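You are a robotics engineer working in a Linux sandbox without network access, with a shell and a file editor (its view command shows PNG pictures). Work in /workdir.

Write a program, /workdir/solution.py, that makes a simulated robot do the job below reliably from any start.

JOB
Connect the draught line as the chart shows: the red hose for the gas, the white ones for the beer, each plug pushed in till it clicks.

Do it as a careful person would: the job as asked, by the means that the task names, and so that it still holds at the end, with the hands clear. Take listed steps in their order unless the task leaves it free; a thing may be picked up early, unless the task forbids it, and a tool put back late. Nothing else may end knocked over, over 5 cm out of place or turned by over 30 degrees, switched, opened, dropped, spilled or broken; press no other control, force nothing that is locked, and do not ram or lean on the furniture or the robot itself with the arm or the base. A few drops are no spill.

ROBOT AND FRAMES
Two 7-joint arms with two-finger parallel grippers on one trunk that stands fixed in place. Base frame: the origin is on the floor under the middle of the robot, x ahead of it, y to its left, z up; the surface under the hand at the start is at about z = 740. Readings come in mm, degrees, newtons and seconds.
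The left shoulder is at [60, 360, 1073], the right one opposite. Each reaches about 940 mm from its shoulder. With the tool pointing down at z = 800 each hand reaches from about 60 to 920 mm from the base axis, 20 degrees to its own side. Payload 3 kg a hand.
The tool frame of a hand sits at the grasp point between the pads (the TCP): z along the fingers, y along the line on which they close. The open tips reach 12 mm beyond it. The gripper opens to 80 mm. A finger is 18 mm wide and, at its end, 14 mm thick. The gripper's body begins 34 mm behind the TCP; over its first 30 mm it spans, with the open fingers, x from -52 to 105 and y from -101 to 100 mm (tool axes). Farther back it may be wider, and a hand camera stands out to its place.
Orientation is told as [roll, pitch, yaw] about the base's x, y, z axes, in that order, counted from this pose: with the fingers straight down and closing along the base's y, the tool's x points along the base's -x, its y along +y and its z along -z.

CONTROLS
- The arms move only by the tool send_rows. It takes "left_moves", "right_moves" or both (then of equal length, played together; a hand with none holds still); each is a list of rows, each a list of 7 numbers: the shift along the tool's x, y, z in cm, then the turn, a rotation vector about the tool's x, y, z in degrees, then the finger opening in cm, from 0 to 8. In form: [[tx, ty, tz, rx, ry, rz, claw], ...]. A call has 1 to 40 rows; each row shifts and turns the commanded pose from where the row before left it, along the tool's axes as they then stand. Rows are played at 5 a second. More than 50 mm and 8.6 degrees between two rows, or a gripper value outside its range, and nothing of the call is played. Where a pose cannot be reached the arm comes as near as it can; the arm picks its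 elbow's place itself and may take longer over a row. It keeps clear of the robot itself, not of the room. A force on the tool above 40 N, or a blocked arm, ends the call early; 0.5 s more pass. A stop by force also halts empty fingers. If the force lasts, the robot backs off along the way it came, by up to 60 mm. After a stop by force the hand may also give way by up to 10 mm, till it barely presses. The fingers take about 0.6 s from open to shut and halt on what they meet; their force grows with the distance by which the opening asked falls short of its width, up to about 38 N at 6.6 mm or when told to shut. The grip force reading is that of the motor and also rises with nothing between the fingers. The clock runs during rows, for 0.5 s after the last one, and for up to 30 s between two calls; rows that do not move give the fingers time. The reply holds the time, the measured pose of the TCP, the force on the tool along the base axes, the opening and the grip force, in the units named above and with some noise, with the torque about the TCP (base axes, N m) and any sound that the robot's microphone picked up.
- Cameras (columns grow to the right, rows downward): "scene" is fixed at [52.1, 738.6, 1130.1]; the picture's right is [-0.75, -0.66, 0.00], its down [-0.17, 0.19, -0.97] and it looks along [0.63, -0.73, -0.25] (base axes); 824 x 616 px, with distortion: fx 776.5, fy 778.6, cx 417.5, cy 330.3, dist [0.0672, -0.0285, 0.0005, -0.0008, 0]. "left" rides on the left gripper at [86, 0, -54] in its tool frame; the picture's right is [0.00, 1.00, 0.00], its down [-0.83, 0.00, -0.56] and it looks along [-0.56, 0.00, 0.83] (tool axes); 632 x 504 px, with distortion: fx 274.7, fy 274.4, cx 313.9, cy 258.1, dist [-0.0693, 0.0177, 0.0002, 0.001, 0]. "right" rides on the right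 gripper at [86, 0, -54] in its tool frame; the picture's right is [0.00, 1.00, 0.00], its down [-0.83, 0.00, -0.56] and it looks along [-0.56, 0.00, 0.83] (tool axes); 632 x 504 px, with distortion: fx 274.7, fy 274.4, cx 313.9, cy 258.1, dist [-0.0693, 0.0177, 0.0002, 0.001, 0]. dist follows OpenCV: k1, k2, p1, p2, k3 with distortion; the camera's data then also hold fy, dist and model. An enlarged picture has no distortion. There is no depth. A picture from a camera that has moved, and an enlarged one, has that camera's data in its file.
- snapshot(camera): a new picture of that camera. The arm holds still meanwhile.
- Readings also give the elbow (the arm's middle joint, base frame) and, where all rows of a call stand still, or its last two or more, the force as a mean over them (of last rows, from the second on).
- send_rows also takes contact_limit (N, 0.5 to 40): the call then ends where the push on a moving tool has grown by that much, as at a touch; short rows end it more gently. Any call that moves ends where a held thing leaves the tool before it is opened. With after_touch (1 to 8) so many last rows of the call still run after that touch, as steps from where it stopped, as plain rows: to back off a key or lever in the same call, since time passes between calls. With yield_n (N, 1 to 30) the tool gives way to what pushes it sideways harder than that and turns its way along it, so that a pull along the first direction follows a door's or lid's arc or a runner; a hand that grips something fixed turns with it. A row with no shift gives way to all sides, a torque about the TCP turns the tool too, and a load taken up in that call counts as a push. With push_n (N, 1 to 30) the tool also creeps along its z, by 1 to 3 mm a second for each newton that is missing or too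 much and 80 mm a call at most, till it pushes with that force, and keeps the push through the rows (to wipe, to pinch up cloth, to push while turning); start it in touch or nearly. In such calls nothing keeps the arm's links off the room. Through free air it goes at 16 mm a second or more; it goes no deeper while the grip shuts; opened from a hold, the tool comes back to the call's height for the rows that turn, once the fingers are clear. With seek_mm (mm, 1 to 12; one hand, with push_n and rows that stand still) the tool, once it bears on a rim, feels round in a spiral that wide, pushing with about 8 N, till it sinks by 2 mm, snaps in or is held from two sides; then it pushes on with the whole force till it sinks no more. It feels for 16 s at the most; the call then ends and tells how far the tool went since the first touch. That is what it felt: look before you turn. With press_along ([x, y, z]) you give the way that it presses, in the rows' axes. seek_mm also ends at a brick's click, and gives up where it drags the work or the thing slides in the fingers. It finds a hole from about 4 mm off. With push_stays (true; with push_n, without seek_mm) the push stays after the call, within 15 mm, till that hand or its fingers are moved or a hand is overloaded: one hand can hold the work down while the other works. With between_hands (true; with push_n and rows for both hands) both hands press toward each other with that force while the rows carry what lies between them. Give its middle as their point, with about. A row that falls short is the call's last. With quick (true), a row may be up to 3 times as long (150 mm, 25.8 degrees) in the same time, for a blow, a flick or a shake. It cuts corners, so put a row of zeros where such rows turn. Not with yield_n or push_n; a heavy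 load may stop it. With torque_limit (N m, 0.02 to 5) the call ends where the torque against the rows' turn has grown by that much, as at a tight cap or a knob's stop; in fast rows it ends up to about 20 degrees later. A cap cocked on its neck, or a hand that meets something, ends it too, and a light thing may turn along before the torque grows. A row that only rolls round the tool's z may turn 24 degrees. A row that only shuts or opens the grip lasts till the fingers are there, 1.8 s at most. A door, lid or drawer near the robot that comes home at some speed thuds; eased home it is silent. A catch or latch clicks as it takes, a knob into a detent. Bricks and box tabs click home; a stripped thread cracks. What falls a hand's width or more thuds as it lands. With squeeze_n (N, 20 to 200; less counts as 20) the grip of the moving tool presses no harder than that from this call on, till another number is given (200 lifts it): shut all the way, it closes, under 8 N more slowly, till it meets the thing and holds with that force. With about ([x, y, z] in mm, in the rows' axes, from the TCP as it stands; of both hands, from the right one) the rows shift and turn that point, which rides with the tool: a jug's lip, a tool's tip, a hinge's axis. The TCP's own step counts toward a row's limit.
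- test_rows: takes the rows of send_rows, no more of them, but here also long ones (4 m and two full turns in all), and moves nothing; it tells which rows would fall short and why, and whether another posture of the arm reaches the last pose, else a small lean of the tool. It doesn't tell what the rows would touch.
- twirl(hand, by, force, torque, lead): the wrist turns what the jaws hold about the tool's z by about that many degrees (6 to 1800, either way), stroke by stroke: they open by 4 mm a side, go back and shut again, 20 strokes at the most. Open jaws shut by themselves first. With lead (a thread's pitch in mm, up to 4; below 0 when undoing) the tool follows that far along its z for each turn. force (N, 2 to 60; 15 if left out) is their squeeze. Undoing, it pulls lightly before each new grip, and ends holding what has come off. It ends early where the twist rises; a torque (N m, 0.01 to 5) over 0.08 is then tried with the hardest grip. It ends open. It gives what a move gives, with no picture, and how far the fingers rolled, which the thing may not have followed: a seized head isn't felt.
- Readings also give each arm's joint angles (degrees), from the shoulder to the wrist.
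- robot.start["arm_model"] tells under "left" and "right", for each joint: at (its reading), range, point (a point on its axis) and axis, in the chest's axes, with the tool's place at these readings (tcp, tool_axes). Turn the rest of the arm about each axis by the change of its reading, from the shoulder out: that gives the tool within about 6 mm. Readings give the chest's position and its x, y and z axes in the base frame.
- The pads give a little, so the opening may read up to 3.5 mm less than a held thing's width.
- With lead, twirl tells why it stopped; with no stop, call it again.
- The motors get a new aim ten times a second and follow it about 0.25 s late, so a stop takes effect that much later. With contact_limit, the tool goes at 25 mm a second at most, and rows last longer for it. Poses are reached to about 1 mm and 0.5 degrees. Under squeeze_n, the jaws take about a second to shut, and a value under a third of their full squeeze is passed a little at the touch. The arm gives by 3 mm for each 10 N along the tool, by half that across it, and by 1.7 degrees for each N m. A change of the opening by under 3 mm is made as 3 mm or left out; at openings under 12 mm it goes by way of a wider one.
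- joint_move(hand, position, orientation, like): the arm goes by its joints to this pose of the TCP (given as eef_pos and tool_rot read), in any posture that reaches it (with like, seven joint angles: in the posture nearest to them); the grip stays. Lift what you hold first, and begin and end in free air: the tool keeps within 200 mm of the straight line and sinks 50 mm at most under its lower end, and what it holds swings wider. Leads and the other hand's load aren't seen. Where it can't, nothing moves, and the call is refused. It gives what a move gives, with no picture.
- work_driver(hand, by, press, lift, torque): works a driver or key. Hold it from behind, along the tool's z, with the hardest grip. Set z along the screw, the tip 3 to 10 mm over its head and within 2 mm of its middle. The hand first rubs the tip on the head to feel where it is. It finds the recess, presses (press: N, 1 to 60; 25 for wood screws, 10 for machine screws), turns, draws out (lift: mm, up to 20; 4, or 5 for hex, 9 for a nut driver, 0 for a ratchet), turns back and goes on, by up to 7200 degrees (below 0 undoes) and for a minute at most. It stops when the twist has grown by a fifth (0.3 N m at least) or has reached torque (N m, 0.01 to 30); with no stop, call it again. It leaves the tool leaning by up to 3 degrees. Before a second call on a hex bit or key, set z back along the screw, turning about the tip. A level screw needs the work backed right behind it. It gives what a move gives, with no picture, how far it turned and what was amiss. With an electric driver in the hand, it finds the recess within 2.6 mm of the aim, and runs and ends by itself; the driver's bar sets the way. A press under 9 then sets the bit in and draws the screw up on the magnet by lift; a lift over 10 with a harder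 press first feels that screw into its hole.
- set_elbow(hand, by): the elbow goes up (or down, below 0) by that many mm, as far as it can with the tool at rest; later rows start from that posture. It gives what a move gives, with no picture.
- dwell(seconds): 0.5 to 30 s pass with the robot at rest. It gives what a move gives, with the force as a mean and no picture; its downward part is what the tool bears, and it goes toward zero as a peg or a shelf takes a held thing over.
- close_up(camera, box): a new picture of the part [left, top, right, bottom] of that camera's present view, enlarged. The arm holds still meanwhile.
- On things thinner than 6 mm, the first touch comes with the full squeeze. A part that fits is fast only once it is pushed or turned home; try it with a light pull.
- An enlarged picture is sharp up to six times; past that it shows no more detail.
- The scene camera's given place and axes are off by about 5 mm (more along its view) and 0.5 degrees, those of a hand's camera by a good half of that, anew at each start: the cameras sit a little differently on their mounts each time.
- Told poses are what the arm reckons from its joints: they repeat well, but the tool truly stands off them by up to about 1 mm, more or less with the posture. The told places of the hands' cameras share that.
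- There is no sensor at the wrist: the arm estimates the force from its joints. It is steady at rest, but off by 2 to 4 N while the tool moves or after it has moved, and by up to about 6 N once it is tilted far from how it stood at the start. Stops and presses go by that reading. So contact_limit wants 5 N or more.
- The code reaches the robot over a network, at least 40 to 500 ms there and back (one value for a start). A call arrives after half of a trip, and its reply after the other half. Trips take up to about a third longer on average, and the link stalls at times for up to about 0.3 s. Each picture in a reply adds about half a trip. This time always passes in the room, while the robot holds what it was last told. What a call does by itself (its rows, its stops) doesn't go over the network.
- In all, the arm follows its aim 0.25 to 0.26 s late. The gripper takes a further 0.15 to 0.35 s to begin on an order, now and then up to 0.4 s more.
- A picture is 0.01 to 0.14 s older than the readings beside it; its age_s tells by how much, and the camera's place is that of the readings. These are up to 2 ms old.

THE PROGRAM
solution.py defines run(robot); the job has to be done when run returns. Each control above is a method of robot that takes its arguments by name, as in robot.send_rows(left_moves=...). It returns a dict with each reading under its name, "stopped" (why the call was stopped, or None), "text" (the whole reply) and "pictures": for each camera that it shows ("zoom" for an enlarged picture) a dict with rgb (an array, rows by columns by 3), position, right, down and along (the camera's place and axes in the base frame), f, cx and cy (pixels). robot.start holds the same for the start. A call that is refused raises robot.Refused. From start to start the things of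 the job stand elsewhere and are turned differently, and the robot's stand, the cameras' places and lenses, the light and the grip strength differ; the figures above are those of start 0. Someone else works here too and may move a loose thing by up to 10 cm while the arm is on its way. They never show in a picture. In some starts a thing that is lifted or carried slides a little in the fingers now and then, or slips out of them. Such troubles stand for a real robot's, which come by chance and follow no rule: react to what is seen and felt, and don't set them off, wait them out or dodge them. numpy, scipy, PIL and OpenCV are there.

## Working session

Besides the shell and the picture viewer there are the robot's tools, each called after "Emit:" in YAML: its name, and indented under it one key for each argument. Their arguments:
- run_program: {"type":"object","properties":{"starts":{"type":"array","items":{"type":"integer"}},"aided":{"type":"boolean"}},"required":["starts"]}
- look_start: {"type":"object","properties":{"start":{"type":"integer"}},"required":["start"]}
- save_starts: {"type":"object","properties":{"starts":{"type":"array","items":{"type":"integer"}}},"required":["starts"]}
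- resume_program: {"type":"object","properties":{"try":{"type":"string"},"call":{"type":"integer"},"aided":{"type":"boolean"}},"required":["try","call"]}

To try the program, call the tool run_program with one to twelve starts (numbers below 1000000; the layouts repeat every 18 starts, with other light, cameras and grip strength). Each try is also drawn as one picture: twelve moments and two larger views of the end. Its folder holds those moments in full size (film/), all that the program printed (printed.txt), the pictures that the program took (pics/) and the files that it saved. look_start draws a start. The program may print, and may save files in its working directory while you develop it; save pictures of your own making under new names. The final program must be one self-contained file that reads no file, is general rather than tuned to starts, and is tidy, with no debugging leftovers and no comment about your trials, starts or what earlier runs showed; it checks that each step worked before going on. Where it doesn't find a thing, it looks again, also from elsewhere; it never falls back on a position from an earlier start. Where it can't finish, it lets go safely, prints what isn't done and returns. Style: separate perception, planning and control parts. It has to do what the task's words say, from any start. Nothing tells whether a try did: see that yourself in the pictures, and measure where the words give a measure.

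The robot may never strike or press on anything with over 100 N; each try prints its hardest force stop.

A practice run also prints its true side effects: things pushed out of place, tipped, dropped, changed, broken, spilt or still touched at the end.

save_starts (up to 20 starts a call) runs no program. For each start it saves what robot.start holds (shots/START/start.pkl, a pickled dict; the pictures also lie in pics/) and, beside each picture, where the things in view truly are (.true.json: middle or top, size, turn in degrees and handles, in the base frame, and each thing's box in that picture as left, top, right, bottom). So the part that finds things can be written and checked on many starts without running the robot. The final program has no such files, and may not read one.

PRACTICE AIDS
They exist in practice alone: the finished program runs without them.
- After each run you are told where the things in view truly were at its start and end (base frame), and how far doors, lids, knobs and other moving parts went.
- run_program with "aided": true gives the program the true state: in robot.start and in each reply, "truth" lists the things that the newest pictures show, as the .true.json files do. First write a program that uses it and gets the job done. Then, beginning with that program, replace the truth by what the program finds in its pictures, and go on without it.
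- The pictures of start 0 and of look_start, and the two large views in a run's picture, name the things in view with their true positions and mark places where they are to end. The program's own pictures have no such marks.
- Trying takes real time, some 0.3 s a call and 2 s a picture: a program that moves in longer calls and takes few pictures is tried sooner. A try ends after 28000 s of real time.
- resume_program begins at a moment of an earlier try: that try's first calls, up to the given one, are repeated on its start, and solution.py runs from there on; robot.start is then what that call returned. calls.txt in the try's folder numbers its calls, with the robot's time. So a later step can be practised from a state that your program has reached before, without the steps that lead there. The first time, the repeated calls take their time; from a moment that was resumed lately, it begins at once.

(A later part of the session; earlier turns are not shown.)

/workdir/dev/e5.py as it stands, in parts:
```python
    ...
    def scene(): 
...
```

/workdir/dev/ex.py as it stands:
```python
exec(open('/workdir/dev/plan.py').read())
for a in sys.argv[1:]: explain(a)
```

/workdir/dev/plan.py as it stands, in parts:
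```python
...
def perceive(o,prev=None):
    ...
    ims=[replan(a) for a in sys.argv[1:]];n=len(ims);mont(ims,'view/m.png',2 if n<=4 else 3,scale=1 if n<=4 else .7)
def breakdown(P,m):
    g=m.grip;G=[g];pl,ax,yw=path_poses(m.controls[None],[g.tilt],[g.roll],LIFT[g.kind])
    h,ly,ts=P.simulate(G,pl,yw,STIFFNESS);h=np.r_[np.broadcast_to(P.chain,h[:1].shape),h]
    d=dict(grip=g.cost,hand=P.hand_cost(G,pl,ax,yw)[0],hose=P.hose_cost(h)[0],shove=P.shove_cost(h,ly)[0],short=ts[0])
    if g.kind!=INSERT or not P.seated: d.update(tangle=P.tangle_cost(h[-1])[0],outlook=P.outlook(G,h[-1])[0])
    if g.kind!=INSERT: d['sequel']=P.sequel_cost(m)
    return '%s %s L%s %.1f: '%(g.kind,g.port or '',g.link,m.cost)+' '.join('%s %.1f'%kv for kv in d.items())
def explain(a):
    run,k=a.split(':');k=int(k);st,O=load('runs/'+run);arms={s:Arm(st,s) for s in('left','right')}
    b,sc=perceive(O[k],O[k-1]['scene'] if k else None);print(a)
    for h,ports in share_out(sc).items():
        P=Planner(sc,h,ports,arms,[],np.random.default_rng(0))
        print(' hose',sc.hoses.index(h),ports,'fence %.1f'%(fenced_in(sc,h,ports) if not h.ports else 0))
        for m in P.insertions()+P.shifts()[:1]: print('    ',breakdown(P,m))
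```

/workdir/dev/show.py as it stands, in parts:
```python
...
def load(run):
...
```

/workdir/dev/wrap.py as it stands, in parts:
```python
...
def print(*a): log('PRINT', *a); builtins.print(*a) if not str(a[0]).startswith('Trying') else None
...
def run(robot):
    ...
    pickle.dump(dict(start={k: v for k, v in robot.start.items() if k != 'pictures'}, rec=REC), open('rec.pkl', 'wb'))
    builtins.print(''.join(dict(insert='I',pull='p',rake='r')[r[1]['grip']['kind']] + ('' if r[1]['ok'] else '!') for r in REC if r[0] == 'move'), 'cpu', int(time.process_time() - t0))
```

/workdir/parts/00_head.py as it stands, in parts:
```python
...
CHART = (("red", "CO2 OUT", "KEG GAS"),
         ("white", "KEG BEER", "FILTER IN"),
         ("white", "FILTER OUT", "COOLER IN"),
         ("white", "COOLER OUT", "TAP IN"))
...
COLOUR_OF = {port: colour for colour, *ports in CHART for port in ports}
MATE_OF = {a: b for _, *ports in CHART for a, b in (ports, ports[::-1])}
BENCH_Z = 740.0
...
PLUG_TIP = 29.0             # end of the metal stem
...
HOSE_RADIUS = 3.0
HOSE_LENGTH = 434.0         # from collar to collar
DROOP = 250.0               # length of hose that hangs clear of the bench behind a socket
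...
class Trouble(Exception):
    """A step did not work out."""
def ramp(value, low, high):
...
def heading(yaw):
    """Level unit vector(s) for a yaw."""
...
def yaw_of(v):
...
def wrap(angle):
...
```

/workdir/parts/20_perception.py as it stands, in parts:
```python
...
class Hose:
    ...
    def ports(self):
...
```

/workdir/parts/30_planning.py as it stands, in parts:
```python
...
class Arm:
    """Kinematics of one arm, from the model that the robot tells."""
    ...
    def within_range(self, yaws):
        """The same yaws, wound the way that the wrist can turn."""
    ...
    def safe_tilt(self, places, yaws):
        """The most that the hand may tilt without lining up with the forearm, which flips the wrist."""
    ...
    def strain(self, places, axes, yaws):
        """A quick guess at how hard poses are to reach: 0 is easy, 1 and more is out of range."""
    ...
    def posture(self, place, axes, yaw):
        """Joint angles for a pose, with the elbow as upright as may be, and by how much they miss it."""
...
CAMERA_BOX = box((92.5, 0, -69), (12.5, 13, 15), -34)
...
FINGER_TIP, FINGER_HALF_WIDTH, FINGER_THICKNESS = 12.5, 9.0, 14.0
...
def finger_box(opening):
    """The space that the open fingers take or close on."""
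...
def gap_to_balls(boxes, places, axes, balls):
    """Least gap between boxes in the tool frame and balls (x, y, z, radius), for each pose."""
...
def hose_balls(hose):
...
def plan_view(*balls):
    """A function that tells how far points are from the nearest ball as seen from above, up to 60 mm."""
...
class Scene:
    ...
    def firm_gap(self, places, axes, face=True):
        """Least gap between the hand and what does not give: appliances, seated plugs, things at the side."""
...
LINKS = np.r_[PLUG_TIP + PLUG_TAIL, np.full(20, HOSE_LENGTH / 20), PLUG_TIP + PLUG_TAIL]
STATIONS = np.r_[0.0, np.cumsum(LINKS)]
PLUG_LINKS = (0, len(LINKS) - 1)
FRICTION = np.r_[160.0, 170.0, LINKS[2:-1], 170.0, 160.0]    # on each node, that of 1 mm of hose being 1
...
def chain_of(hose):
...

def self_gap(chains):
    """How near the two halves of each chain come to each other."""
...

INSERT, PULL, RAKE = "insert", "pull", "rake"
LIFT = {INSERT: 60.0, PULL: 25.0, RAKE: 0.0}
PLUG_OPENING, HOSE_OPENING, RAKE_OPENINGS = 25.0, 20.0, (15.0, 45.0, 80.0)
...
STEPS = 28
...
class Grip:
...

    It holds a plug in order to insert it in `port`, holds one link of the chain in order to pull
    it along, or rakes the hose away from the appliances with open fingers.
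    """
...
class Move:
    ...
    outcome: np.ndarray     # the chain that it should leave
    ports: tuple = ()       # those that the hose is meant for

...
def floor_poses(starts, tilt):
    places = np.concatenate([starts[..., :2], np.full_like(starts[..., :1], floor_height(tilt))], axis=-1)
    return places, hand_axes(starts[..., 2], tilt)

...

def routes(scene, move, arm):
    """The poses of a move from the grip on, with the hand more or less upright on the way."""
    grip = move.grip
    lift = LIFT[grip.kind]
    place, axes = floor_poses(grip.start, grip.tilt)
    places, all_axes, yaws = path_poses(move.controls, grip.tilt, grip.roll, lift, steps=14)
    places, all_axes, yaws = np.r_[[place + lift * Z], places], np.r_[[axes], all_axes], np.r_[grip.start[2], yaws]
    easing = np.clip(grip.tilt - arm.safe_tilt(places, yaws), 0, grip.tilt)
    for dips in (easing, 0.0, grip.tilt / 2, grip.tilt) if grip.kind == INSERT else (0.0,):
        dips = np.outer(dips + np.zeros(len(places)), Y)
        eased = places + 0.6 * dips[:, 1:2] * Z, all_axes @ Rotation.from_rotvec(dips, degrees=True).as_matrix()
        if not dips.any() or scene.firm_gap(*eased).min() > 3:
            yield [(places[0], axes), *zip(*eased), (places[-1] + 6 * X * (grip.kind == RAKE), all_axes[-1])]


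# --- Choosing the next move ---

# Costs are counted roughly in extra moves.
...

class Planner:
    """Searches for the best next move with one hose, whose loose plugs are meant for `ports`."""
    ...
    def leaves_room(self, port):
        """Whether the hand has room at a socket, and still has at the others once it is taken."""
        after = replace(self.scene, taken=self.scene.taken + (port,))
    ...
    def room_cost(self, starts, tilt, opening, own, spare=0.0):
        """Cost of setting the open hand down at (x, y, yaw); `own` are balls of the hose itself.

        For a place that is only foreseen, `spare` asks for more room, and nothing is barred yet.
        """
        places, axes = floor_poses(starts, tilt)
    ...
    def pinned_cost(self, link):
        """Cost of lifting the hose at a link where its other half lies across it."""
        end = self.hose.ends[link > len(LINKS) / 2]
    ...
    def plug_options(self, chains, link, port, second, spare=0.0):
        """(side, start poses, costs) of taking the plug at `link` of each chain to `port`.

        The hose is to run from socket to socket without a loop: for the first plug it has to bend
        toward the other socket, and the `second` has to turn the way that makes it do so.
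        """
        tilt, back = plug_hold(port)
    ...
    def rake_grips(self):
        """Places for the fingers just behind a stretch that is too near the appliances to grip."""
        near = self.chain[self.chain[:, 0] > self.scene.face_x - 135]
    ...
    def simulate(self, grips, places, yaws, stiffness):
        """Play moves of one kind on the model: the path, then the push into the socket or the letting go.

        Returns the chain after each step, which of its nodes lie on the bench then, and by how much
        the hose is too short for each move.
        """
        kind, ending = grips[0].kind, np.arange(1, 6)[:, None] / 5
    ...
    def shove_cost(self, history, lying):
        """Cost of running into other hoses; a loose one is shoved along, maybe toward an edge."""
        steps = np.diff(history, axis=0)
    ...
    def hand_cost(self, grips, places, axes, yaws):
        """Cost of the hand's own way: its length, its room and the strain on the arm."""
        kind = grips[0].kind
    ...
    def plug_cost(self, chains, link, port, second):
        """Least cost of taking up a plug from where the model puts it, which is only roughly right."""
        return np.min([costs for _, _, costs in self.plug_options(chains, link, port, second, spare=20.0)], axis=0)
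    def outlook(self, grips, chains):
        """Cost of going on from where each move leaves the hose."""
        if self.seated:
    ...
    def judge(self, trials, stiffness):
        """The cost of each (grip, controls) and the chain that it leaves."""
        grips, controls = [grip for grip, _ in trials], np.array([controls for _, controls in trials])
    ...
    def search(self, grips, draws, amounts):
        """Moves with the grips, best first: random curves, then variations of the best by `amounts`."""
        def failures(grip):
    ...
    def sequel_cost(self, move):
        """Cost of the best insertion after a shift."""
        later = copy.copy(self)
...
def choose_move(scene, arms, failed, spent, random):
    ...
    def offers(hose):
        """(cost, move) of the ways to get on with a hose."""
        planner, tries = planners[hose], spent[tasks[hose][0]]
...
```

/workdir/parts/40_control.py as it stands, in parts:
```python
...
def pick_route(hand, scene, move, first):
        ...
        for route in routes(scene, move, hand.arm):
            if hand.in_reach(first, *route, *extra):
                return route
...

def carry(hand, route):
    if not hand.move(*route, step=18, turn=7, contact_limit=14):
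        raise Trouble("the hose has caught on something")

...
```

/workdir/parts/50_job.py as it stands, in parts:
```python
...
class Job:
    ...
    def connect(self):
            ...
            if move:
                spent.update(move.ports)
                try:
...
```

View /workdir/view/m.png

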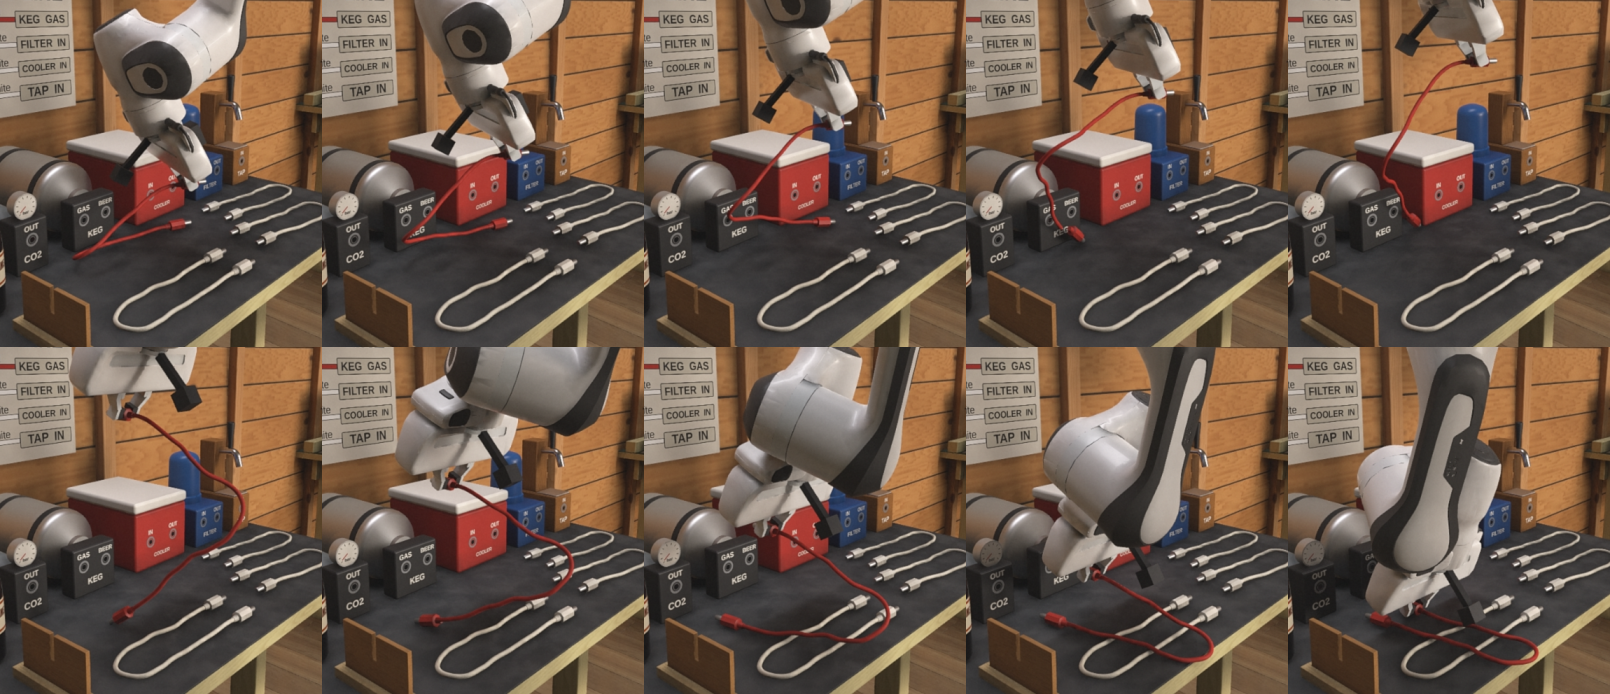

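View /workdir/view/a.png

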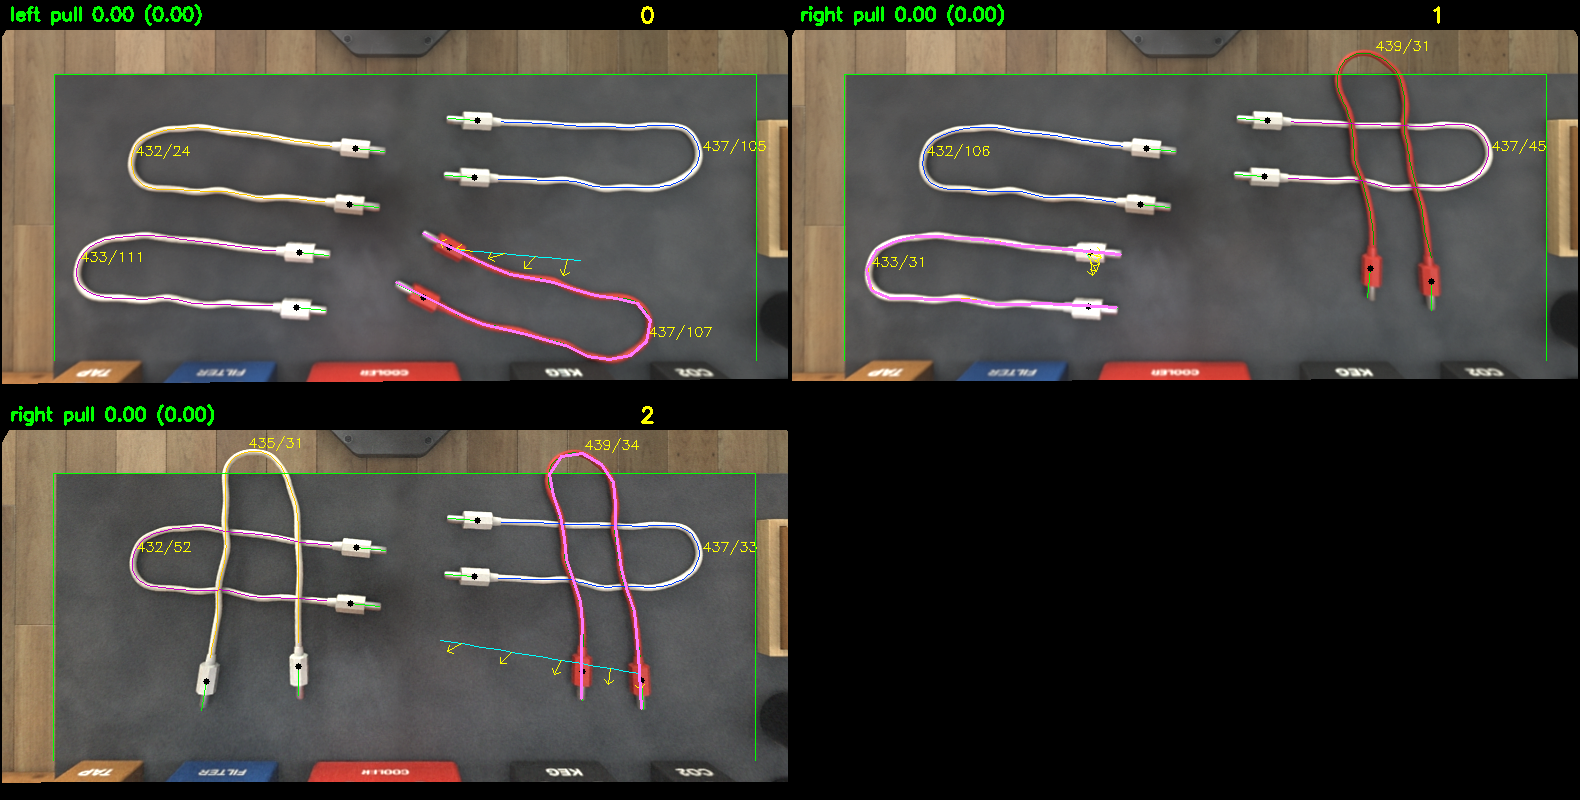

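```bash
cd /workdir && python3 - <<'EOF'
p='parts/30_planning.py';s=open(p).read()
def sub(a,b):
    global s
    assert s.count(a)==1,(s.count(a),a)
    s=s.replace(a,b)
def between(a,b,new):
    global s
    i=s.index(a);j=s.index(b,i) if b else len(s);s=s[:i]+new+s[j:]
sub('''INSERT, PULL, RAKE = "insert", "pull", "rake"
LIFT = {INSERT: 60.0, PULL: 25.0, RAKE: 0.0}''','''INSERT, HOIST, PULL, RAKE = "insert", "hoist", "pull", "rake"
LIFT = {INSERT: 60.0, HOIST: 330.0, PULL: 25.0, RAKE: 0.0}''')
sub('''    It holds a plug in order to insert it in `port`, holds one link of the chain in order to pull
    it along, or rakes the hose away from the appliances with open fingers.''','''    It holds a plug in order to insert it in `port` or to hoist the whole hose to another place,
    holds one link of the chain in order to pull it along, or rakes the hose away from the
    appliances with open fingers.''')
sub('''def self_gap(chains):''','''def from_tip(chains, link):
    """The chains in the order that ends with the plug at `link`."""
    return chains if link else chains[..., ::-1, :]


def plug_poses(chains, link, back=0.0):
    """x, y and yaw of a point so far behind the middle of the plug at `link`."""
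    tail, tip = np.moveaxis(from_tip(chains, link)[..., -2:, :], -2, 0)
    return np.concatenate([tip + (tail - tip) * (PLUG_TIP + back) / LINKS[0], yaw_of(tip - tail)[..., None]], axis=-1)


def laid_down(tips, yaws, turns):
    """Chains as a hanging hose comes to lie, from the held plug's tip on: two legs and a bend of `turns`."""
    middles = (STATIONS[1:] + STATIONS[:-1] - STATIONS[-1]) / 2
    links = LINKS[:, None] * heading(yaws[:, None] + 180 + np.outer(turns, ramp(middles, -47, 47)))[..., :2]
    return np.cumsum(np.concatenate([tips[:, None], links], axis=1), axis=1)


def self_gap(chains):''')
between('def routes(scene, move, arm):','# --- Choosing the next move ---','''def routes(scene, move, arm):
    """The poses of a move from the grip on, with the hand more or less upright on the way."""
    grip = move.grip
    lift = LIFT[grip.kind]
    place, axes = floor_poses(grip.start, grip.tilt)
    places, all_axes, yaws = path_poses(move.controls, grip.tilt, grip.roll, lift, steps=14)
    places, all_axes, yaws = np.r_[[place + lift * Z], places], np.r_[[axes], all_axes], np.r_[grip.start[2], yaws]
    last = {HOIST: (45 - lift) * Z, RAKE: 6 * X}.get(grip.kind, 0.0)
    easing = np.clip(grip.tilt - arm.safe_tilt(places, yaws), 0, grip.tilt)
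    for dips in (easing, 0.0, grip.tilt / 2, grip.tilt) if grip.kind in (INSERT, HOIST) else (0.0,):
        dips = np.outer(dips + np.zeros(len(places)), Y)
        eased = places + 0.6 * dips[:, 1:2] * Z, all_axes @ Rotation.from_rotvec(dips, degrees=True).as_matrix()
        if not dips.any() or scene.firm_gap(*eased).min() > 3:
            yield [(places[0], axes), *zip(*eased), (places[-1], all_axes[-1]), (places[-1] + last, all_axes[-1])]


''')
between("class Planner:",None,open('/dev/stdin').read() if False else '')
open(p,'w').write(s)
EOF
cat >> parts/30_planning.py <<'EOF'
def fencing(scene, line, chains):
    """Cost of the hoses `chains` being fenced in once the two ports of `line` are joined.

    It is the higher the nearer they lie to the appliances, where they are hard to get out.
    """
    first, second = (scene.sockets[port][:2] for port in line)
    half = np.array([0.0, abs(first[1] - second[1]) / 2 + 20])
    half[0] = 40 + np.sqrt(max((HOSE_LENGTH / 2) ** 2 - half[1] ** 2, 1.0))
    within = ramp(np.linalg.norm((chains - (first + second) / 2) / half, axis=-1), 1.1, 0.8)
    within *= 1 + 2 * ramp(scene.face_x - chains[..., 0], 170, 70)
    return 6.0 * within.mean(axis=-1) + 3.0 * (within[..., 1] + within[..., -2])


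class Planner:
    """Searches for the best next move with one hose, whose loose plugs are meant for the ports of `line`."""

    def __init__(self, scene, hose, line, arms, failed, random):
        self.scene, self.hose, self.line = scene, hose, line
        self.arms, self.failed, self.random = arms, failed, random
        self.chain = chain_of(hose)
        self.loose = [link for link, end in zip(PLUG_LINKS, hose.ends) if not (end and end.port)]
        self.seated = [link for link in PLUG_LINKS if link not in self.loose]
        self.plug_nodes = np.isin(np.arange(len(STATIONS)), [link + k for link in self.loose for k in (0, 1)])
        self.ports = [port for port in line if port not in scene.taken and self.leaves_room(port)]
        balls = {other: hose_balls(other) for other in scene.hoses if other is not hose}
        self.others = np.concatenate([np.c_[scene.strays, np.full(len(scene.strays), HOSE_RADIUS)], *balls.values()])
        self.fixed = np.concatenate([np.zeros((0, 4))] + [balls[other] for other in balls if len(other.ports) == 2])
        self.movable = {other: plan_view(balls[other]) for other in balls if len(other.ports) < 2}
        hanging = self.others[:, 2] > BENCH_Z + 20
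        self.to_lying, self.to_hanging = plan_view(self.others[~hanging]), plan_view(self.others[hanging])
        self.to_upper = plan_view(*(balls[other] for other in hose.beneath))

    def leaves_room(self, port):
        """Whether the hand has room at a socket, and still has at the others once it is taken."""
        after = replace(self.scene, taken=self.scene.taken + (port,))
        return roll_for(self.scene, port) is not None and all(
            roll_for(after, p) is not None or roll_for(self.scene, p) is None for p in COLOUR_OF if p not in after.taken)

    def covered(self, chains):
        """Whether (0 to 1) what lies on the hose now would still lie on it."""
        return ramp(self.to_upper(BALL_SHARES @ chains).min(axis=-1), 20, 8)

    # Where to take hold

    def room_cost(self, starts, tilt, opening, own, spare=0.0):
        """Cost of setting the open hand down at (x, y, yaw); `own` are balls of the hose itself.

        For a place that is only foreseen, `spare` asks for more room, and nothing is barred yet.
        """
        places, axes = floor_poses(starts, tilt)
        fingers, price = (finger_box(opening),), BLOCKED if spare else BARRED
        return (shortfall(self.scene.firm_gap(places, axes), 10 + spare, 3, price)
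                + shortfall(gap_to_balls(fingers, places, axes, self.fixed), 8, 1, price)
                + shortfall(gap_to_balls(fingers, places, axes, self.others), 5 + spare, 0)
                + shortfall(gap_to_balls(fingers, places, axes, own), 4 + spare / 2, 0)
                + 0.6 * ramp(gap_to_balls((CAMERA_BOX,), places, axes, self.others), 3, -5)
                + shortfall(self.scene.inside(places), 10, -5))

    def pinned_cost(self, link):
        """Cost of lifting the hose at a link where its other half lies across it."""
        end = self.hose.ends[link > len(LINKS) / 2]
        return 2.0 * bool(end and end.pinned and self_gap(self.chain) < 10)

    def reach_cost(self, side, starts, tilt):
        return strain_cost(self.arms[side].strain(*floor_poses(starts, tilt), starts[..., 2]))

    def plug_options(self, chains, link, port, second, spare=0.0):
        """(side, start poses, costs) of taking the plug at `link` of each chain to `port`.

        The hose is to run from socket to socket without a loop: for the first plug it has to bend
        toward the other socket, and the `second` has to turn the way that makes it do so.
        """
        tilt, back = plug_hold(port)
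        yaws = link_yaws(from_tip(chains, link))
        bend = yaws[:, -1] - yaws[:, 0]
        wanted_bend = np.copysign(180.0, self.scene.sockets[MATE_OF[port]][1] - self.scene.sockets[port][1])
        poses = plug_poses(chains, link, back)
        axis = poses[:, None] + np.arange(-25, 36, 12)[:, None] * heading(poses[:, 2:])
        cost = (self.room_cost(poses, tilt, PLUG_OPENING, chain_balls(chains, link), spare)
                + ramp(self.to_lying(axis).min(axis=1), 12 + spare / 2, 6)
                + 2 * BLOCKED * (bend * wanted_bend < 0) * (not second))
        at_socket = socket_pose(self.scene.sockets[port], port, 0.0, HOME)
        for side, arm in self.arms.items():
            starts = np.c_[poses[:, :2], arm.within_range(poses[:, 2])]
            looped = second and np.abs(starts[:, 2] - (bend - wanted_bend)) > 180
            yield side, starts, (cost + BLOCKED * looped + self.reach_cost(side, starts, tilt)
                                 + strain_cost(arm.strain(*at_socket, 0.0)))

    def insert_grips(self):
        for link, port in itertools.product(self.loose, self.ports):
            if self.hose.ends[link > 0]:
                tilt, back = plug_hold(port)
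                for side, starts, costs in self.plug_options(self.chain[None], link, port, bool(self.seated)):
                    yield Grip(INSERT, side, starts[0], PLUG_OPENING, costs[0] + self.pinned_cost(link), tilt, link,
                               back, port, roll_for(self.scene, port))

    def grips_at(self, kind, link, pose, opening, cost, tilt=0.0, back=0.0):
        cost += self.pinned_cost(link) + self.room_cost(pose[None], tilt, opening, chain_balls(self.chain, link))[0]
        for side, arm in self.arms.items():
            start = np.r_[pose[:2], arm.within_range(pose[2])]
            yield Grip(kind, side, start, opening, cost + self.reach_cost(side, start, tilt), tilt, link, back)

    def plug_grips(self, kind, cost=0.0):
        for link in self.loose:
            for flip, tilt, back in ((0, 0.0, 0.0), (180, 0.0, 0.0), (0, 25.0, 6.0)) if self.hose.ends[link > 0] else ():
                pose = plug_poses(self.chain, link, back) + [0, 0, flip]
                yield from self.grips_at(kind, link, pose, PLUG_OPENING, cost + tilt / 200, tilt, back)

    def stretch_grips(self):
        """Grips on straight stretches that lie on the bench; the pads would flick a bend straight."""
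        yaws = link_yaws(self.chain)
        for link, flip in itertools.product(range(1, len(LINKS) - 1), (0, 180)):
            bend = np.abs(np.diff(yaws[link - 1:link + 2])).sum()
            if bend < 38 and all(abs(STATIONS[link] - STATIONS[max(seat, 1)]) > DROOP for seat in self.seated):
                pose = np.r_[self.chain[link:link + 2].mean(axis=0), yaws[link] + flip]
                yield from self.grips_at(PULL, link, pose, HOSE_OPENING, 0.3 + 1.5 * ramp(bend, 22, 38))

    def rake_grips(self):
        """Places for the fingers just behind a stretch that is too near the appliances to grip."""
        near = self.chain[self.chain[:, 0] > self.scene.face_x - 135]
        starts = np.reshape([[x + gap, y, 0.0] for x, y in near for gap in (17, 22, 27)], (-1, 3))
        for tilt, opening in itertools.product((0.0, 14.0, 28.0), RAKE_OPENINGS) if len(near) else ():
            room = 0.3 + tilt / 100 + self.room_cost(starts, tilt, opening, chain_balls(self.chain))
            for side in self.arms:
                for start, cost in zip(starts, room + self.reach_cost(side, starts, tilt)):
                    yield Grip(RAKE, side, start, opening, cost, tilt)

    # What the hose does

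    def simulate(self, grips, places, yaws, springiness):
        """Play moves of one kind on the model: the path, then the push into the socket or the letting go.

        Returns the chain after each step, which of its nodes lie on the bench then, and by how much
        the hose is too short for each move.
        """
        kind, ending = grips[0].kind, np.arange(1, 6)[:, None] / 5
        starts = np.array([grip.start for grip in grips])
        places = np.concatenate([places, places[:, -1:] + ending * X * (RUN_UP + HOME) * (kind == INSERT)], axis=1)
        places, yaws = np.swapaxes(places, 0, 1)[:, :, None], np.pad(yaws, ((0, 0), (0, len(ending))), "edge").T[..., None]
        pinned = np.zeros((len(places), len(grips), len(STATIONS)), bool)
        targets = np.tile(self.chain, pinned.shape[:2] + (1, 1))
        walls = np.maximum([self.scene.face_x - 4, self.scene.area[2] - 3], targets)
        lying = np.ones(pinned.shape)
        offsets = self.chain - starts[:, None, :2]
        engaged = np.s_[:] if kind == INSERT else np.s_[:-len(ending)]
        if kind == RAKE:
            half = np.array([[grip.opening / 2 + FINGER_THICKNESS] for grip in grips])
            raked = (offsets[..., 0] < 0) & (np.abs(offsets[..., 1]) < half)
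            walls[engaged, ..., 0] = np.where(raked, places[..., 0] - FINGER_HALF_WIDTH - 5, walls[..., 0])[engaged]
        else:
            links = np.array([[grip.link] for grip in grips])
            pinned[engaged] = np.abs(np.arange(len(STATIONS)) - links - 0.5) < 1
            ahead = (offsets * heading(starts[:, 2:])[..., :2]).sum(axis=2)
            targets = np.where(pinned[..., None], (places + ahead[..., None] * heading(yaws))[..., :2], targets)
            from_hand = np.maximum(STATIONS[links] - STATIONS, STATIONS - STATIONS[links + 1])
            lying[engaged] = ramp(from_hand / LIFT[kind] ** 0.3, 40, 60)
        for link in self.seated:
            pinned[..., link:link + 2] = True
            lying *= ramp(np.abs(STATIONS - STATIONS[max(link, 1)]), 150, 300)
        history = slide(self.chain, (lying + 0.01) * FRICTION, pinned, targets, walls, STIFFNESS * springiness)
        return history, lying > 0.3, (np.linalg.norm(history - targets, axis=3) * pinned)[4:].max(axis=(0, 2))

    def peril(self, chains):
        """Cost of the hose's lying near an edge or near the things at the side."""
        left, inside = self.scene.area[2], self.scene.inside(chains)
        return (edge_cost(inside[..., self.plug_nodes].min(axis=-1)) + np.maximum(-inside, 0).sum(axis=-1) / 150
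                + 0.7 * ramp(chains[..., self.plug_nodes, 1].max(axis=-1), left - 40, left - 5)
                + 0.3 * ramp(chains[..., 1].max(axis=-1), left - 20, left - 3))

    def shove_cost(self, history, lying):
        """Cost of running into other hoses; a loose one is shoved along, maybe toward an edge."""
        steps = np.diff(history, axis=0)
        touching = (self.to_lying(history[1:]) < 12) & lying
        cost = (np.linalg.norm(steps, axis=3) * touching * np.where(self.plug_nodes, 0.006, 0.0003)).sum(axis=(0, 2))
        for other, distance in self.movable.items():
            gaps = distance(history)
            meets = (gaps[1:] < np.minimum(gaps[:-1], 12)) & lying & (self.plug_nodes | (gaps[0].min() > 8))
            shoves = (steps * np.logical_or.accumulate(meets)[..., None]).sum(axis=0)
            shove = shoves[np.arange(len(shoves)), np.linalg.norm(shoves, axis=2).argmax(axis=1)]
            ends = np.array([end.centre[:2] for end in other.ends if end])
            before, after = (edge_cost(self.scene.inside(ends + by).min(axis=-1) - 20) for by in (0, shove[:, None]))
            cost += np.linalg.norm(shove, axis=1) / 120 + np.maximum(after - before, 0)
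        return cost

    def dragged(self, grips, places, yaws, springiness):
        """The chains that moves along the bench leave, and the cost of what the hose does on the way."""
        history, lying, too_short = self.simulate(grips, places, yaws, springiness)
        history = np.r_[np.broadcast_to(self.chain, history[:1].shape), history]
        peril, bends = self.peril(history), np.abs(np.diff(link_yaws(history[::4])))
        cost = (peril.max(axis=0) - peril[0] + self.shove_cost(history, lying) + 2 * BLOCKED * ramp(too_short, 2, 6)
                + BLOCKED * ramp(bends.max(axis=(0, 2)), 55, 100) ** 2
                + 2.0 * self.covered(self.chain) * ramp(self.to_upper(places).min(axis=1), 25, 8))
        if grips[0].kind == PULL:       # a hose that is wound round the fingers would be lifted with them
            at_hand = np.abs(np.arange(len(LINKS) - 1) + 0.5 - [[grip.link] for grip in grips]) < 2
            cost += 1.5 * ramp((bends[STEPS // 4] * at_hand).sum(axis=1), 80, 140)
        return history[-1], cost

    def hoisted(self, grips, goals, springiness):
        """The chains that hoisting leaves, and the cost of their landing on something."""
        turn = np.diff(link_yaws(self.chain)).sum()
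        turns = np.sign([-turn if grip.link else turn for grip in grips]) * (188 - 12 * springiness)
        yaws = goals[:, 2] + [plug_poses(self.chain, grip.link)[2] - grip.start[2] for grip in grips]
        tips = goals[:, :2] + np.array([[PLUG_TIP + grip.back] for grip in grips]) * heading(yaws)[:, :2]
        chains = laid_down(tips, yaws, turns)
        balls = BALL_SHARES @ chains
        touch_down = (BALL_STATIONS < 60) | (BALL_STATIONS > STATIONS[-1] - 110)
        walls = np.minimum(self.scene.face_x - balls[..., 0], self.scene.area[2] - balls[..., 1]).min(axis=1)
        cost = (BLOCKED * ramp(self.to_lying(balls[:, touch_down]).min(axis=1), 26, 8) + shortfall(walls, 40, 15)
                + 2.0 * ramp(self.to_hanging(balls).min(axis=1), 25, 5) + BLOCKED * ramp(np.abs(yaws), 110, 140))
        return np.where([[[grip.link > 0]] for grip in grips], chains[:, ::-1], chains), cost

    def hand_cost(self, grips, places, axes, yaws):
        """Cost of the hand's own way: its length, its room and the strain on the arm."""
        kind = grips[0].kind
        cost = np.linalg.norm(np.diff(places, axis=1), axis=2).sum(axis=1) / 1500 + np.abs(np.diff(yaws)).sum(axis=1) / 800
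        for side, arm in self.arms.items():
            rows = [k for k, grip in enumerate(grips) if grip.side == side]
            cost[rows] += 0.5 * strain_cost(arm.strain(places[rows], axes[rows], yaws[rows]).max(axis=1))
        places, axes, yaws = places[:, 1::2], axes[:, 1::2], yaws[:, 1::2]
        gaps = self.scene.firm_gap(places, axes)
        cost += 0.5 * ramp(gaps, 20, 4).mean(axis=1) + BARRED * (gaps.min(axis=1) < 3)
        if kind == INSERT:
            tips = places[..., 0] + np.array([[PLUG_TIP + grip.back] for grip in grips]) * heading(yaws)[..., 0]
            return cost + 2.0 * ramp(tips[:, 3:].max(axis=1), self.scene.face_x - RUN_UP + 3, self.scene.face_x - 15)
        fingers = (finger_box(max(grip.opening for grip in grips)),)
        cost += shortfall(gap_to_balls(fingers, places, axes, self.fixed).min(axis=1), 8, -2, BARRED)
        if kind == RAKE:
            return cost + 0.6 * ramp(gap_to_balls((CAMERA_BOX,), places, axes, self.others).min(axis=1), 3, -5)
        ends, tilts = np.c_[places[:, -1, :2], yaws[:, -1]], np.array([grip.tilt for grip in grips])
        return cost + self.room_cost(ends, tilts, PLUG_OPENING, np.zeros((0, 4)))

    # How it can go on

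    def plug_cost(self, chains, link, port, second):
        """Least cost of taking up a plug from where the model puts it, which is only roughly right."""
        return np.min([costs for _, _, costs in self.plug_options(chains, link, port, second, spare=20.0)], axis=0)

    def hoist_cost(self, chains):
        return BLOCKED * self.covered(chains) + np.min(
            [self.room_cost(plug_poses(chains, link), 0.0, PLUG_OPENING, chain_balls(chains, link), spare=30.0)
             for link in self.loose], axis=0)

    def second_cost(self, grips, chains):
        """Cost of getting at the other plug once the first is in."""
        cost = np.zeros(len(grips))
        for link, port in {(grip.link, grip.port) for grip in grips}:
            rows = [k for k, grip in enumerate(grips) if (grip.link, grip.port) == (link, port)]
            best = self.plug_cost(chains[rows], PLUG_LINKS[link == 0], MATE_OF[port], True)
            to_face = self.scene.face_x - chains[rows, 0 if link else -1, 0]
            cost[rows] = np.minimum(best, 2.2 + 0.2 * best) + 2.0 * ramp(to_face, 60, 10)
        return cost

    def goal_cost(self, chains):
        """Cost of plugging in a hose that is left like that."""
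        if self.seated:
            return self.plug_cost(chains, *self.loose, *self.ports, True)
        costs = []
        for link, port in itertools.product(self.loose, self.ports):
            poses, socket = plug_poses(chains, link), self.scene.sockets[port]
            toward_mate = np.sign(self.scene.sockets[MATE_OF[port]][1] - socket[1])
            later = self.plug_cost(chains, PLUG_LINKS[link == 0], MATE_OF[port], True)
            off = poses - [socket[0] - 130, socket[1] + 50 * toward_mate, 0.0]
            costs.append(self.plug_cost(chains, link, port, False) + 0.3 * np.minimum(later, BLOCKED)
                         + np.linalg.norm(off / [150, 150, 100], axis=1))
        return np.min(costs, axis=0) + 0.3 * self.overlap(chains)

    def overlap(self, chains):
        """Cost of leaving the hose on a loose one."""
        near = [ramp(distance(BALL_SHARES @ chains), 22, 6) for distance in self.movable.values()]
        return sum(0.8 * n.max(axis=1) + 0.03 * n.sum(axis=1) for n in near)

    def outlook(self, grips, chains):
        """Cost of going on from where each move leaves the hose."""
        kind = grips[0].kind
        if kind == INSERT and self.seated:
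            return 0.0
        cost = self.peril(chains) * (1.0 if kind == HOIST else 0.5) + 2.5 * ramp(self_gap(chains), 24, 8)
        if kind == INSERT:
            return cost + self.second_cost(grips, chains) + self.covered(self.chain) * self.covered(chains)
        if kind == HOIST:
            return cost + self.goal_cost(chains)
        direct = self.goal_cost(chains) + self.covered(chains)
        return cost + (direct if self.seated else np.minimum(direct, 1.5 + self.hoist_cost(chains)))

    # The search

    def judge(self, trials, springiness):
        """The cost of each (grip, controls) and the chain that it leaves."""
        grips, controls = [grip for grip, _ in trials], np.array([controls for _, controls in trials])
        kind = grips[0].kind
        places, axes, yaws = path_poses(controls, [g.tilt for g in grips], [g.roll for g in grips], LIFT[kind])
        if kind == HOIST:
            chains, cost = self.hoisted(grips, controls[:, 3], springiness)
        else:
            chains, cost = self.dragged(grips, places, yaws, springiness)
        return (cost + [grip.cost for grip in grips] + self.hand_cost(grips, places, axes, yaws)
                + self.outlook(grips, chains)), chains

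    def varied(self, grip, controls, amount):
        spread = np.array([30, 0, 0] if grip.kind == RAKE else [60, 70, 35])
        if grip.kind == INSERT:
            return controls + amount * self.random.normal(0, np.outer([0, 1, 1, 0], spread))
        bulge = np.outer([0, 0.3, 0.3, 0], spread) * (grip.kind != RAKE)
        return controls + amount * (np.outer(np.linspace(0, 1, 4), self.random.normal(0, spread)) + self.random.normal(0, bulge))

    def first_guess(self, grip):
        if grip.kind == HOIST:
            front, right, left = self.scene.area
            goal = self.random.uniform([front + 30, right + 50, -110], [self.scene.face_x - 70, left - 70, 110])
            controls = np.linspace(grip.start, goal + Z * (grip.start[2] - plug_poses(self.chain, grip.link)[2]), 4)
            controls[1:3, 0] = self.scene.face_x - 170
            return controls
        if grip.kind == INSERT:
            goal = np.r_[socket_pose(self.scene.sockets[grip.port], grip.port, grip.roll, -RUN_UP)[0][:2], 0.0]
            controls = np.linspace(grip.start, goal, 4) - np.outer([0, 30, 30, 0], X)
        else:
            controls = np.linspace(grip.start, grip.start - (60 if grip.kind == RAKE else 20) * X, 4)
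        return self.varied(grip, controls, self.random.uniform(0.3, 1.3))

    def reachable(self, grip, controls):
        poses = [(*floor_poses(grip.start, grip.tilt), grip.start[2]),
                 *zip(*path_poses(controls, grip.tilt, grip.roll, LIFT[grip.kind], steps=2))]
        if grip.kind == INSERT:
            poses.append((*socket_pose(self.scene.sockets[grip.port], grip.port, grip.roll, HOME + 6), 0.0))
        else:
            poses.append((*floor_poses(controls[3], grip.tilt), controls[3, 2]))
        return all(self.arms[grip.side].posture(*pose)[1] < 2 for pose in poses)

    def search(self, grips, draws, amounts):
        """Moves with the grips, best first: random curves, then variations of the best by `amounts`."""
        def failures(grip):
            return sum(side == grip.side and np.linalg.norm(start - grip.start) < 15 for side, start in self.failed)

        grips = [replace(grip, cost=grip.cost + 0.7 * failures(grip) ** 2) for grip in grips if grip.cost < 2 * BLOCKED]
        if not grips:
            return []
        chance = np.exp(-2.0 * np.array([grip.cost for grip in grips]))
        drawn = [grips[k] for k in self.random.choice(len(grips), draws, p=chance / chance.sum())]
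        trials = [(grip, self.first_guess(grip)) for grip in drawn]
        for amount in (*amounts, None):
            best = [trials[k] for k in np.argsort(self.judge(trials, 1.0)[0])[:draws // 12]]
            trials = best + [(grip, self.varied(grip, controls, amount)) for grip, controls in best for _ in range(6) if amount]
        costs, chains = self.judge(best * 3, np.repeat([1.0, 0.6, 1.6], len(best)))
        costs = costs.reshape(3, -1).mean(axis=0)
        return [Move(self.hose, *best[k], costs[k], chains[k]) for k in np.argsort(costs) if costs[k] < BARRED]

    def first_reachable(self, moves, count):
        return list(itertools.islice((move for move in moves if self.reachable(move.grip, move.controls)), count))

    def insertions(self):
        return self.first_reachable(self.search(self.insert_grips(), 48 if self.seated else 120, (0.4, 0.2)), 1)

    def shifts(self):
        """The best hoists, and unless those are easy, pulls and rakes."""
        moves = []
        if not self.seated:
            grips = self.plug_grips(HOIST, 1.5 * BLOCKED * bool(self.hose.beneath))
            moves = self.first_reachable(self.search(grips, 720, (0.4, 0.25, 0.15)), 3)
        if not moves or moves[0].grip.cost > 1.0:
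            grips = itertools.chain(self.plug_grips(PULL), self.stretch_grips())
            others = self.search(grips, 240, (0.45, 0.25)) + self.search(self.rake_grips(), 96, (0.5,))
            moves += self.first_reachable(sorted(others, key=lambda move: move.cost), 3)
        return moves

    def sequel_cost(self, move):
        """Cost of the best insertion after a shift."""
        later = copy.copy(self)
        later.chain = move.outcome
        if move.grip.kind == HOIST:
            later.to_upper = plan_view()
        return min([sequel.cost for sequel in later.search(later.insert_grips(), 36, (0.3,))] + [BLOCKED + 0.5])


class Clearer(Planner):
    """Searches for the best move that takes a loose hose off the others and out of the way of `line`."""

    def goal_cost(self, chains):
        return 0.5 * fencing(self.scene, self.line, chains) + 2.0 * self.overlap(chains) + self.hoist_cost(chains)


def open_tasks(scene):
    """(hose, line, delay) for each way of going on.

    A begun hose comes first. The lines cross, and plugs lie freest if they are laid from the right.
    """
    def middle(line):
        return np.mean([scene.sockets[port][1] for port in line])

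    for colour in ("red", "white"):
        lines = sorted((tuple(line) for c, *line in CHART if c == colour), key=middle)
        fresh = [line for line in lines if not set(line) & set(scene.taken)]
        for hose in (hose for hose in scene.hoses if hose.colour == colour):
            if not hose.ports:
                yield from ((hose, line, 6.0 + 2.5 * k) for k, line in enumerate(fresh))
            elif len(hose.ports) == 1 and MATE_OF[hose.ports[0]] not in scene.taken:
                yield hose, next(line for line in lines if hose.ports[0] in line), 0.0


def choose_move(scene, arms, failed, spent, random):
    """The best next move: with a hose whose turn it is, or with one that is in the way of that.

    `spent` counts the moves toward each line since the last click: they make a risky insertion,
    or another line, more welcome.
    """
    def hindrances(hose, line):
        """The cost of going on with each other loose hose where it is."""
        return {other: fencing(scene, line, chain_of(other)) + 2 * BLOCKED * (other in hose.beneath)
                for other in scene.hoses if other is not hose and not other.ports}

    def least_cost(task):
        hose, line, delay = task
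        return delay + 0.6 * spent[line] + 1.0 + sum(min(cost, 4.0) for cost in hindrances(hose, line).values())

    def offers(hose, line):
        """(cost, move) of the ways to get on with a hose."""
        planner, hindering = Planner(scene, hose, line, arms, failed, random), hindrances(hose, line)
        if not planner.ports:
            return []
        shift_cost = 0.2 + 0.4 * spent[line]
        unsure = hose.ports and hose.colour == "white" and hose.certainty < 6 - spent[line]
        found = [] if unsure else [(move.cost, move) for move in planner.insertions()]
        if not found or found[0][0] > 1.2 + shift_cost:
            found += [(move.cost + shift_cost + planner.sequel_cost(move), move) for move in planner.shifts()]
        for other, cost in hindering.items():
            if cost > 4.0:
                found += [(move.cost + shift_cost + 3.5 - cost, move)
                          for move in Clearer(scene, other, line, arms, failed, random).shifts()]
        return [(cost + sum(hindering.values()), move) for cost, move in found]

    best = None
    for hose, line, delay in sorted(open_tasks(scene), key=least_cost):
        if best and best.cost < least_cost((hose, line, delay)) + 0.5:
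            break
        for cost, move in offers(hose, line):
            move = replace(move, cost=cost + delay + 0.6 * spent[line], line=line)
            best = move if best is None or move.cost < best.cost else best
    return best
EOF
python3 - <<'EOF'
p='/workdir/parts/30_planning.py';s=open(p).read()
def sub(a,b):
    global s
    assert s.count(a)==1,(s.count(a),a)
    s=s.replace(a,b)
sub("    ports: tuple = ()       # those that the hose is meant for","    line: tuple = ()        # the two ports whose joining it serves")
sub('''    places = np.concatenate([starts[..., :2], np.full_like(starts[..., :1], floor_height(tilt))], axis=-1)
''','''    places = starts * [1, 1, 0] + np.multiply.outer(floor_height(tilt), Z)
''')
open(p,'w').write(s)
p='/workdir/parts/50_job.py';s=open(p).read()
sub("spent.update(move.ports)","spent[move.line] += 1")
sub("carry(hand, route)\n                if","carry(hand, route, grip)\n                if")
open(p,'w').write(s)
p='/workdir/parts/40_control.py';s=open(p).read()
sub('''def carry(hand, route):
    if not hand.move(*route, step=18, turn=7, contact_limit=14):
        raise Trouble("the hose has caught on something")''','''def carry(hand, route, grip):
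    """Take the hose along the route, feeling for snags unless it hangs free."""
    feeling = {"contact_limit": 14}
    if not (hand.move(route[0], step=18, **feeling)
            and hand.move(*route[1:], step=15, turn=6, **({} if grip.kind == HOIST else feeling))):
        raise Trouble("the hose has caught on something or slipped")''')
sub("hand.in_reach(first, *route, *extra)","hand.in_reach(first, *route, *extra)")
open(p,'w').write(s)
p='/workdir/dev/wrap.py';s=open(p).read()
sub("pull='p',","pull='p',hoist='h',")
open(p,'w').write(s)
p='/workdir/dev/plan.py';s=open(p).read()
s=s[:s.index('def breakdown')]+'''def breakdown(P,m):
    g=m.grip;G=[g];pl,ax,yw=path_poses(m.controls[None],[g.tilt],[g.roll],LIFT[g.kind])
    ch,c=P.hoisted(G,m.controls[None,3],1.0) if g.kind==HOIST else P.dragged(G,pl,yw,1.0)
    d=dict(grip=g.cost,hand=P.hand_cost(G,pl,ax,yw)[0],hose=c[0],peril=P.peril(ch)[0],outlook=np.ravel(P.outlook(G,ch))[0])
    if g.kind!=INSERT and type(P) is Planner: d['sequel']=P.sequel_cost(m)
    return '%s %s L%s %.1f: '%(g.kind,g.port or '',g.link,m.cost)+' '.join('%s %.1f'%kv for kv in d.items())
def explain(a):
    run,k=a.split(':');k=int(k);st,O=load('runs/'+run);arms={s:Arm(st,s) for s in('left','right')}
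    b,sc=perceive(O[k],O[k-1]['scene'] if k else None);print(a)
    for h,line,delay in open_tasks(sc):
        f=[float('%.1f'%fencing(sc,line,chain_of(o))) for o in sc.hoses if o is not h and not o.ports]
        print(' hose',sc.hoses.index(h),line,delay,'fence',f)
        if sum(f)+delay>16: continue
        P=Planner(sc,h,line,arms,[],np.random.default_rng(0))
        for m in P.insertions()+P.shifts()[::3]: print('    ',breakdown(P,m))
'''
open(p,'w').write(s)
EOF
cd /workdir; export OMP_NUM_THREADS=1; python3 dev/plan.py 011_start6:0 017_start0:1 011_start7:0 011_start7:4 011_start11:0 011_start0:0 & python3 dev/ex.py 011_start0:0 017_start0:2; wait
```

```text
011_start0:0
 hose 0 ('CO2 OUT', 'KEG GAS') 6.0 fence [1.3, 0.0, 0.0]
     hoist  L0 1.1: grip 0.0 hand 0.2 hose 0.0 peril 0.1 outlook 0.9 sequel 0.6
 hose 1 ('COOLER OUT', 'TAP IN') 6.0 fence [0.0, 2.5, 27.3]
 hose 1 ('FILTER OUT', 'COOLER IN') 8.5 fence [1.3, 6.4, 22.0]
 hose 1 ('KEG BEER', 'FILTER IN') 11.0 fence [23.5, 2.4, 15.6]
 hose 2 ('COOLER OUT', 'TAP IN') 6.0 fence [0.0, 0.0, 27.3]
 hose 2 ('FILTER OUT', 'COOLER IN') 8.5 fence [1.3, 0.0, 22.0]
 hose 2 ('KEG BEER', 'FILTER IN') 11.0 fence [23.5, 0.1, 15.6]
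 hose 3 ('COOLER OUT', 'TAP IN') 6.0 fence [0.0, 0.0, 2.5]
     insert COOLER OUT L21 4.0: grip 0.0 hand 0.3 hose 3.1 peril 0.0 outlook 0.5
     hoist  L21 1.1: grip 0.3 hand 0.1 hose 0.0 peril 0.0 outlook 0.7 sequel 0.5
 hose 3 ('FILTER OUT', 'COOLER IN') 8.5 fence [1.3, 0.0, 6.4]
 hose 3 ('KEG BEER', 'FILTER IN') 11.0 fence [23.5, 0.1, 2.4]
017_start0:2
 hose 0 ('CO2 OUT', 'KEG GAS') 6.0 fence [1.3, 0.0, 0.0]
     insert CO2 OUT L21 1.4: grip 0.0 hand 0.2 hose 0.2 peril 0.0 outlook 1.0
     hoist  L21 0.8: grip 0.0 hand 0.1 hose 0.0 peril 0.0 outlook 0.7 sequel 2.0
 hose 1 ('COOLER OUT', 'TAP IN') 6.0 fence [0.0, 2.5, 17.6]
 hose 1 ('FILTER OUT', 'COOLER IN') 8.5 fence [0.0, 6.4, 13.5]
 hose 1 ('KEG BEER', 'FILTER IN') 11.0 fence [0.0, 2.4, 6.2]
 hose 2 ('COOLER OUT', 'TAP IN') 6.0 fence [0.0, 0.0, 17.6]
 hose 2 ('FILTER OUT', 'COOLER IN') 8.5 fence [0.0, 0.0, 13.5]
 hose 2 ('KEG BEER', 'FILTER IN') 11.0 fence [0.0, 0.1, 6.2]
 hose 3 ('COOLER OUT', 'TAP IN') 6.0 fence [0.0, 0.0, 2.5]
     insert TAP IN L21 0.1: grip 0.0 hand 0.1 hose 0.1 peril 0.0 outlook 0.0
     hoist  L21 0.8: grip 0.0 hand 0.1 hose 0.0 peril 0.0 outlook 0.7 sequel 0.4
 hose 3 ('FILTER OUT', 'COOLER IN') 8.5 fence [0.0, 0.0, 6.4]
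     insert COOLER IN L0 0.4: grip 0.0 hand 0.2 hose 0.1 peril 0.0 outlook 0.1
     hoist  L0 1.0: grip 0.1 hand 0.1 hose 0.0 peril 0.0 outlook 0.7 sequel 0.4
 hose 3 ('KEG BEER', 'FILTER IN') 11.0 fence [0.0, 0.1, 2.4]
     insert KEG BEER L0 1.0: grip 0.0 hand 0.2 hose 0.6 peril 0.0 outlook 0.2
     hoist  L0 0.9: grip 0.0 hand 0.2 hose 0.0 peril 0.0 outlook 0.7 sequel 0.9
011_start6:0 beneath [[3], [], [], []] strays 0 ('rake', 2, 28.0, 80.0, np.float64(11.9)) 9s
017_start0:1 beneath [[], [], [0], []] strays 0 ('insert', 0, 25.0, 25.0, np.float64(9.0)) 2s
011_start7:0 beneath [[], [3], [], []] strays 13 ('hoist', 3, 0.0, 25.0, np.float64(10.4)) 3s
011_start7:4 beneath [[], [], [1], []] strays 6 ('rake', 0, 14.0, 15.0, np.float64(11.7)) 6s
011_start11:0 beneath [[], [], [], [0]] strays 3 ('hoist', 2, 0.0, 25.0, np.float64(8.3)) 2s
011_start0:0 beneath [[], [], [], []] strays 0 ('hoist', 0, 0.0, 25.0, np.float64(9.1)) 1s
```

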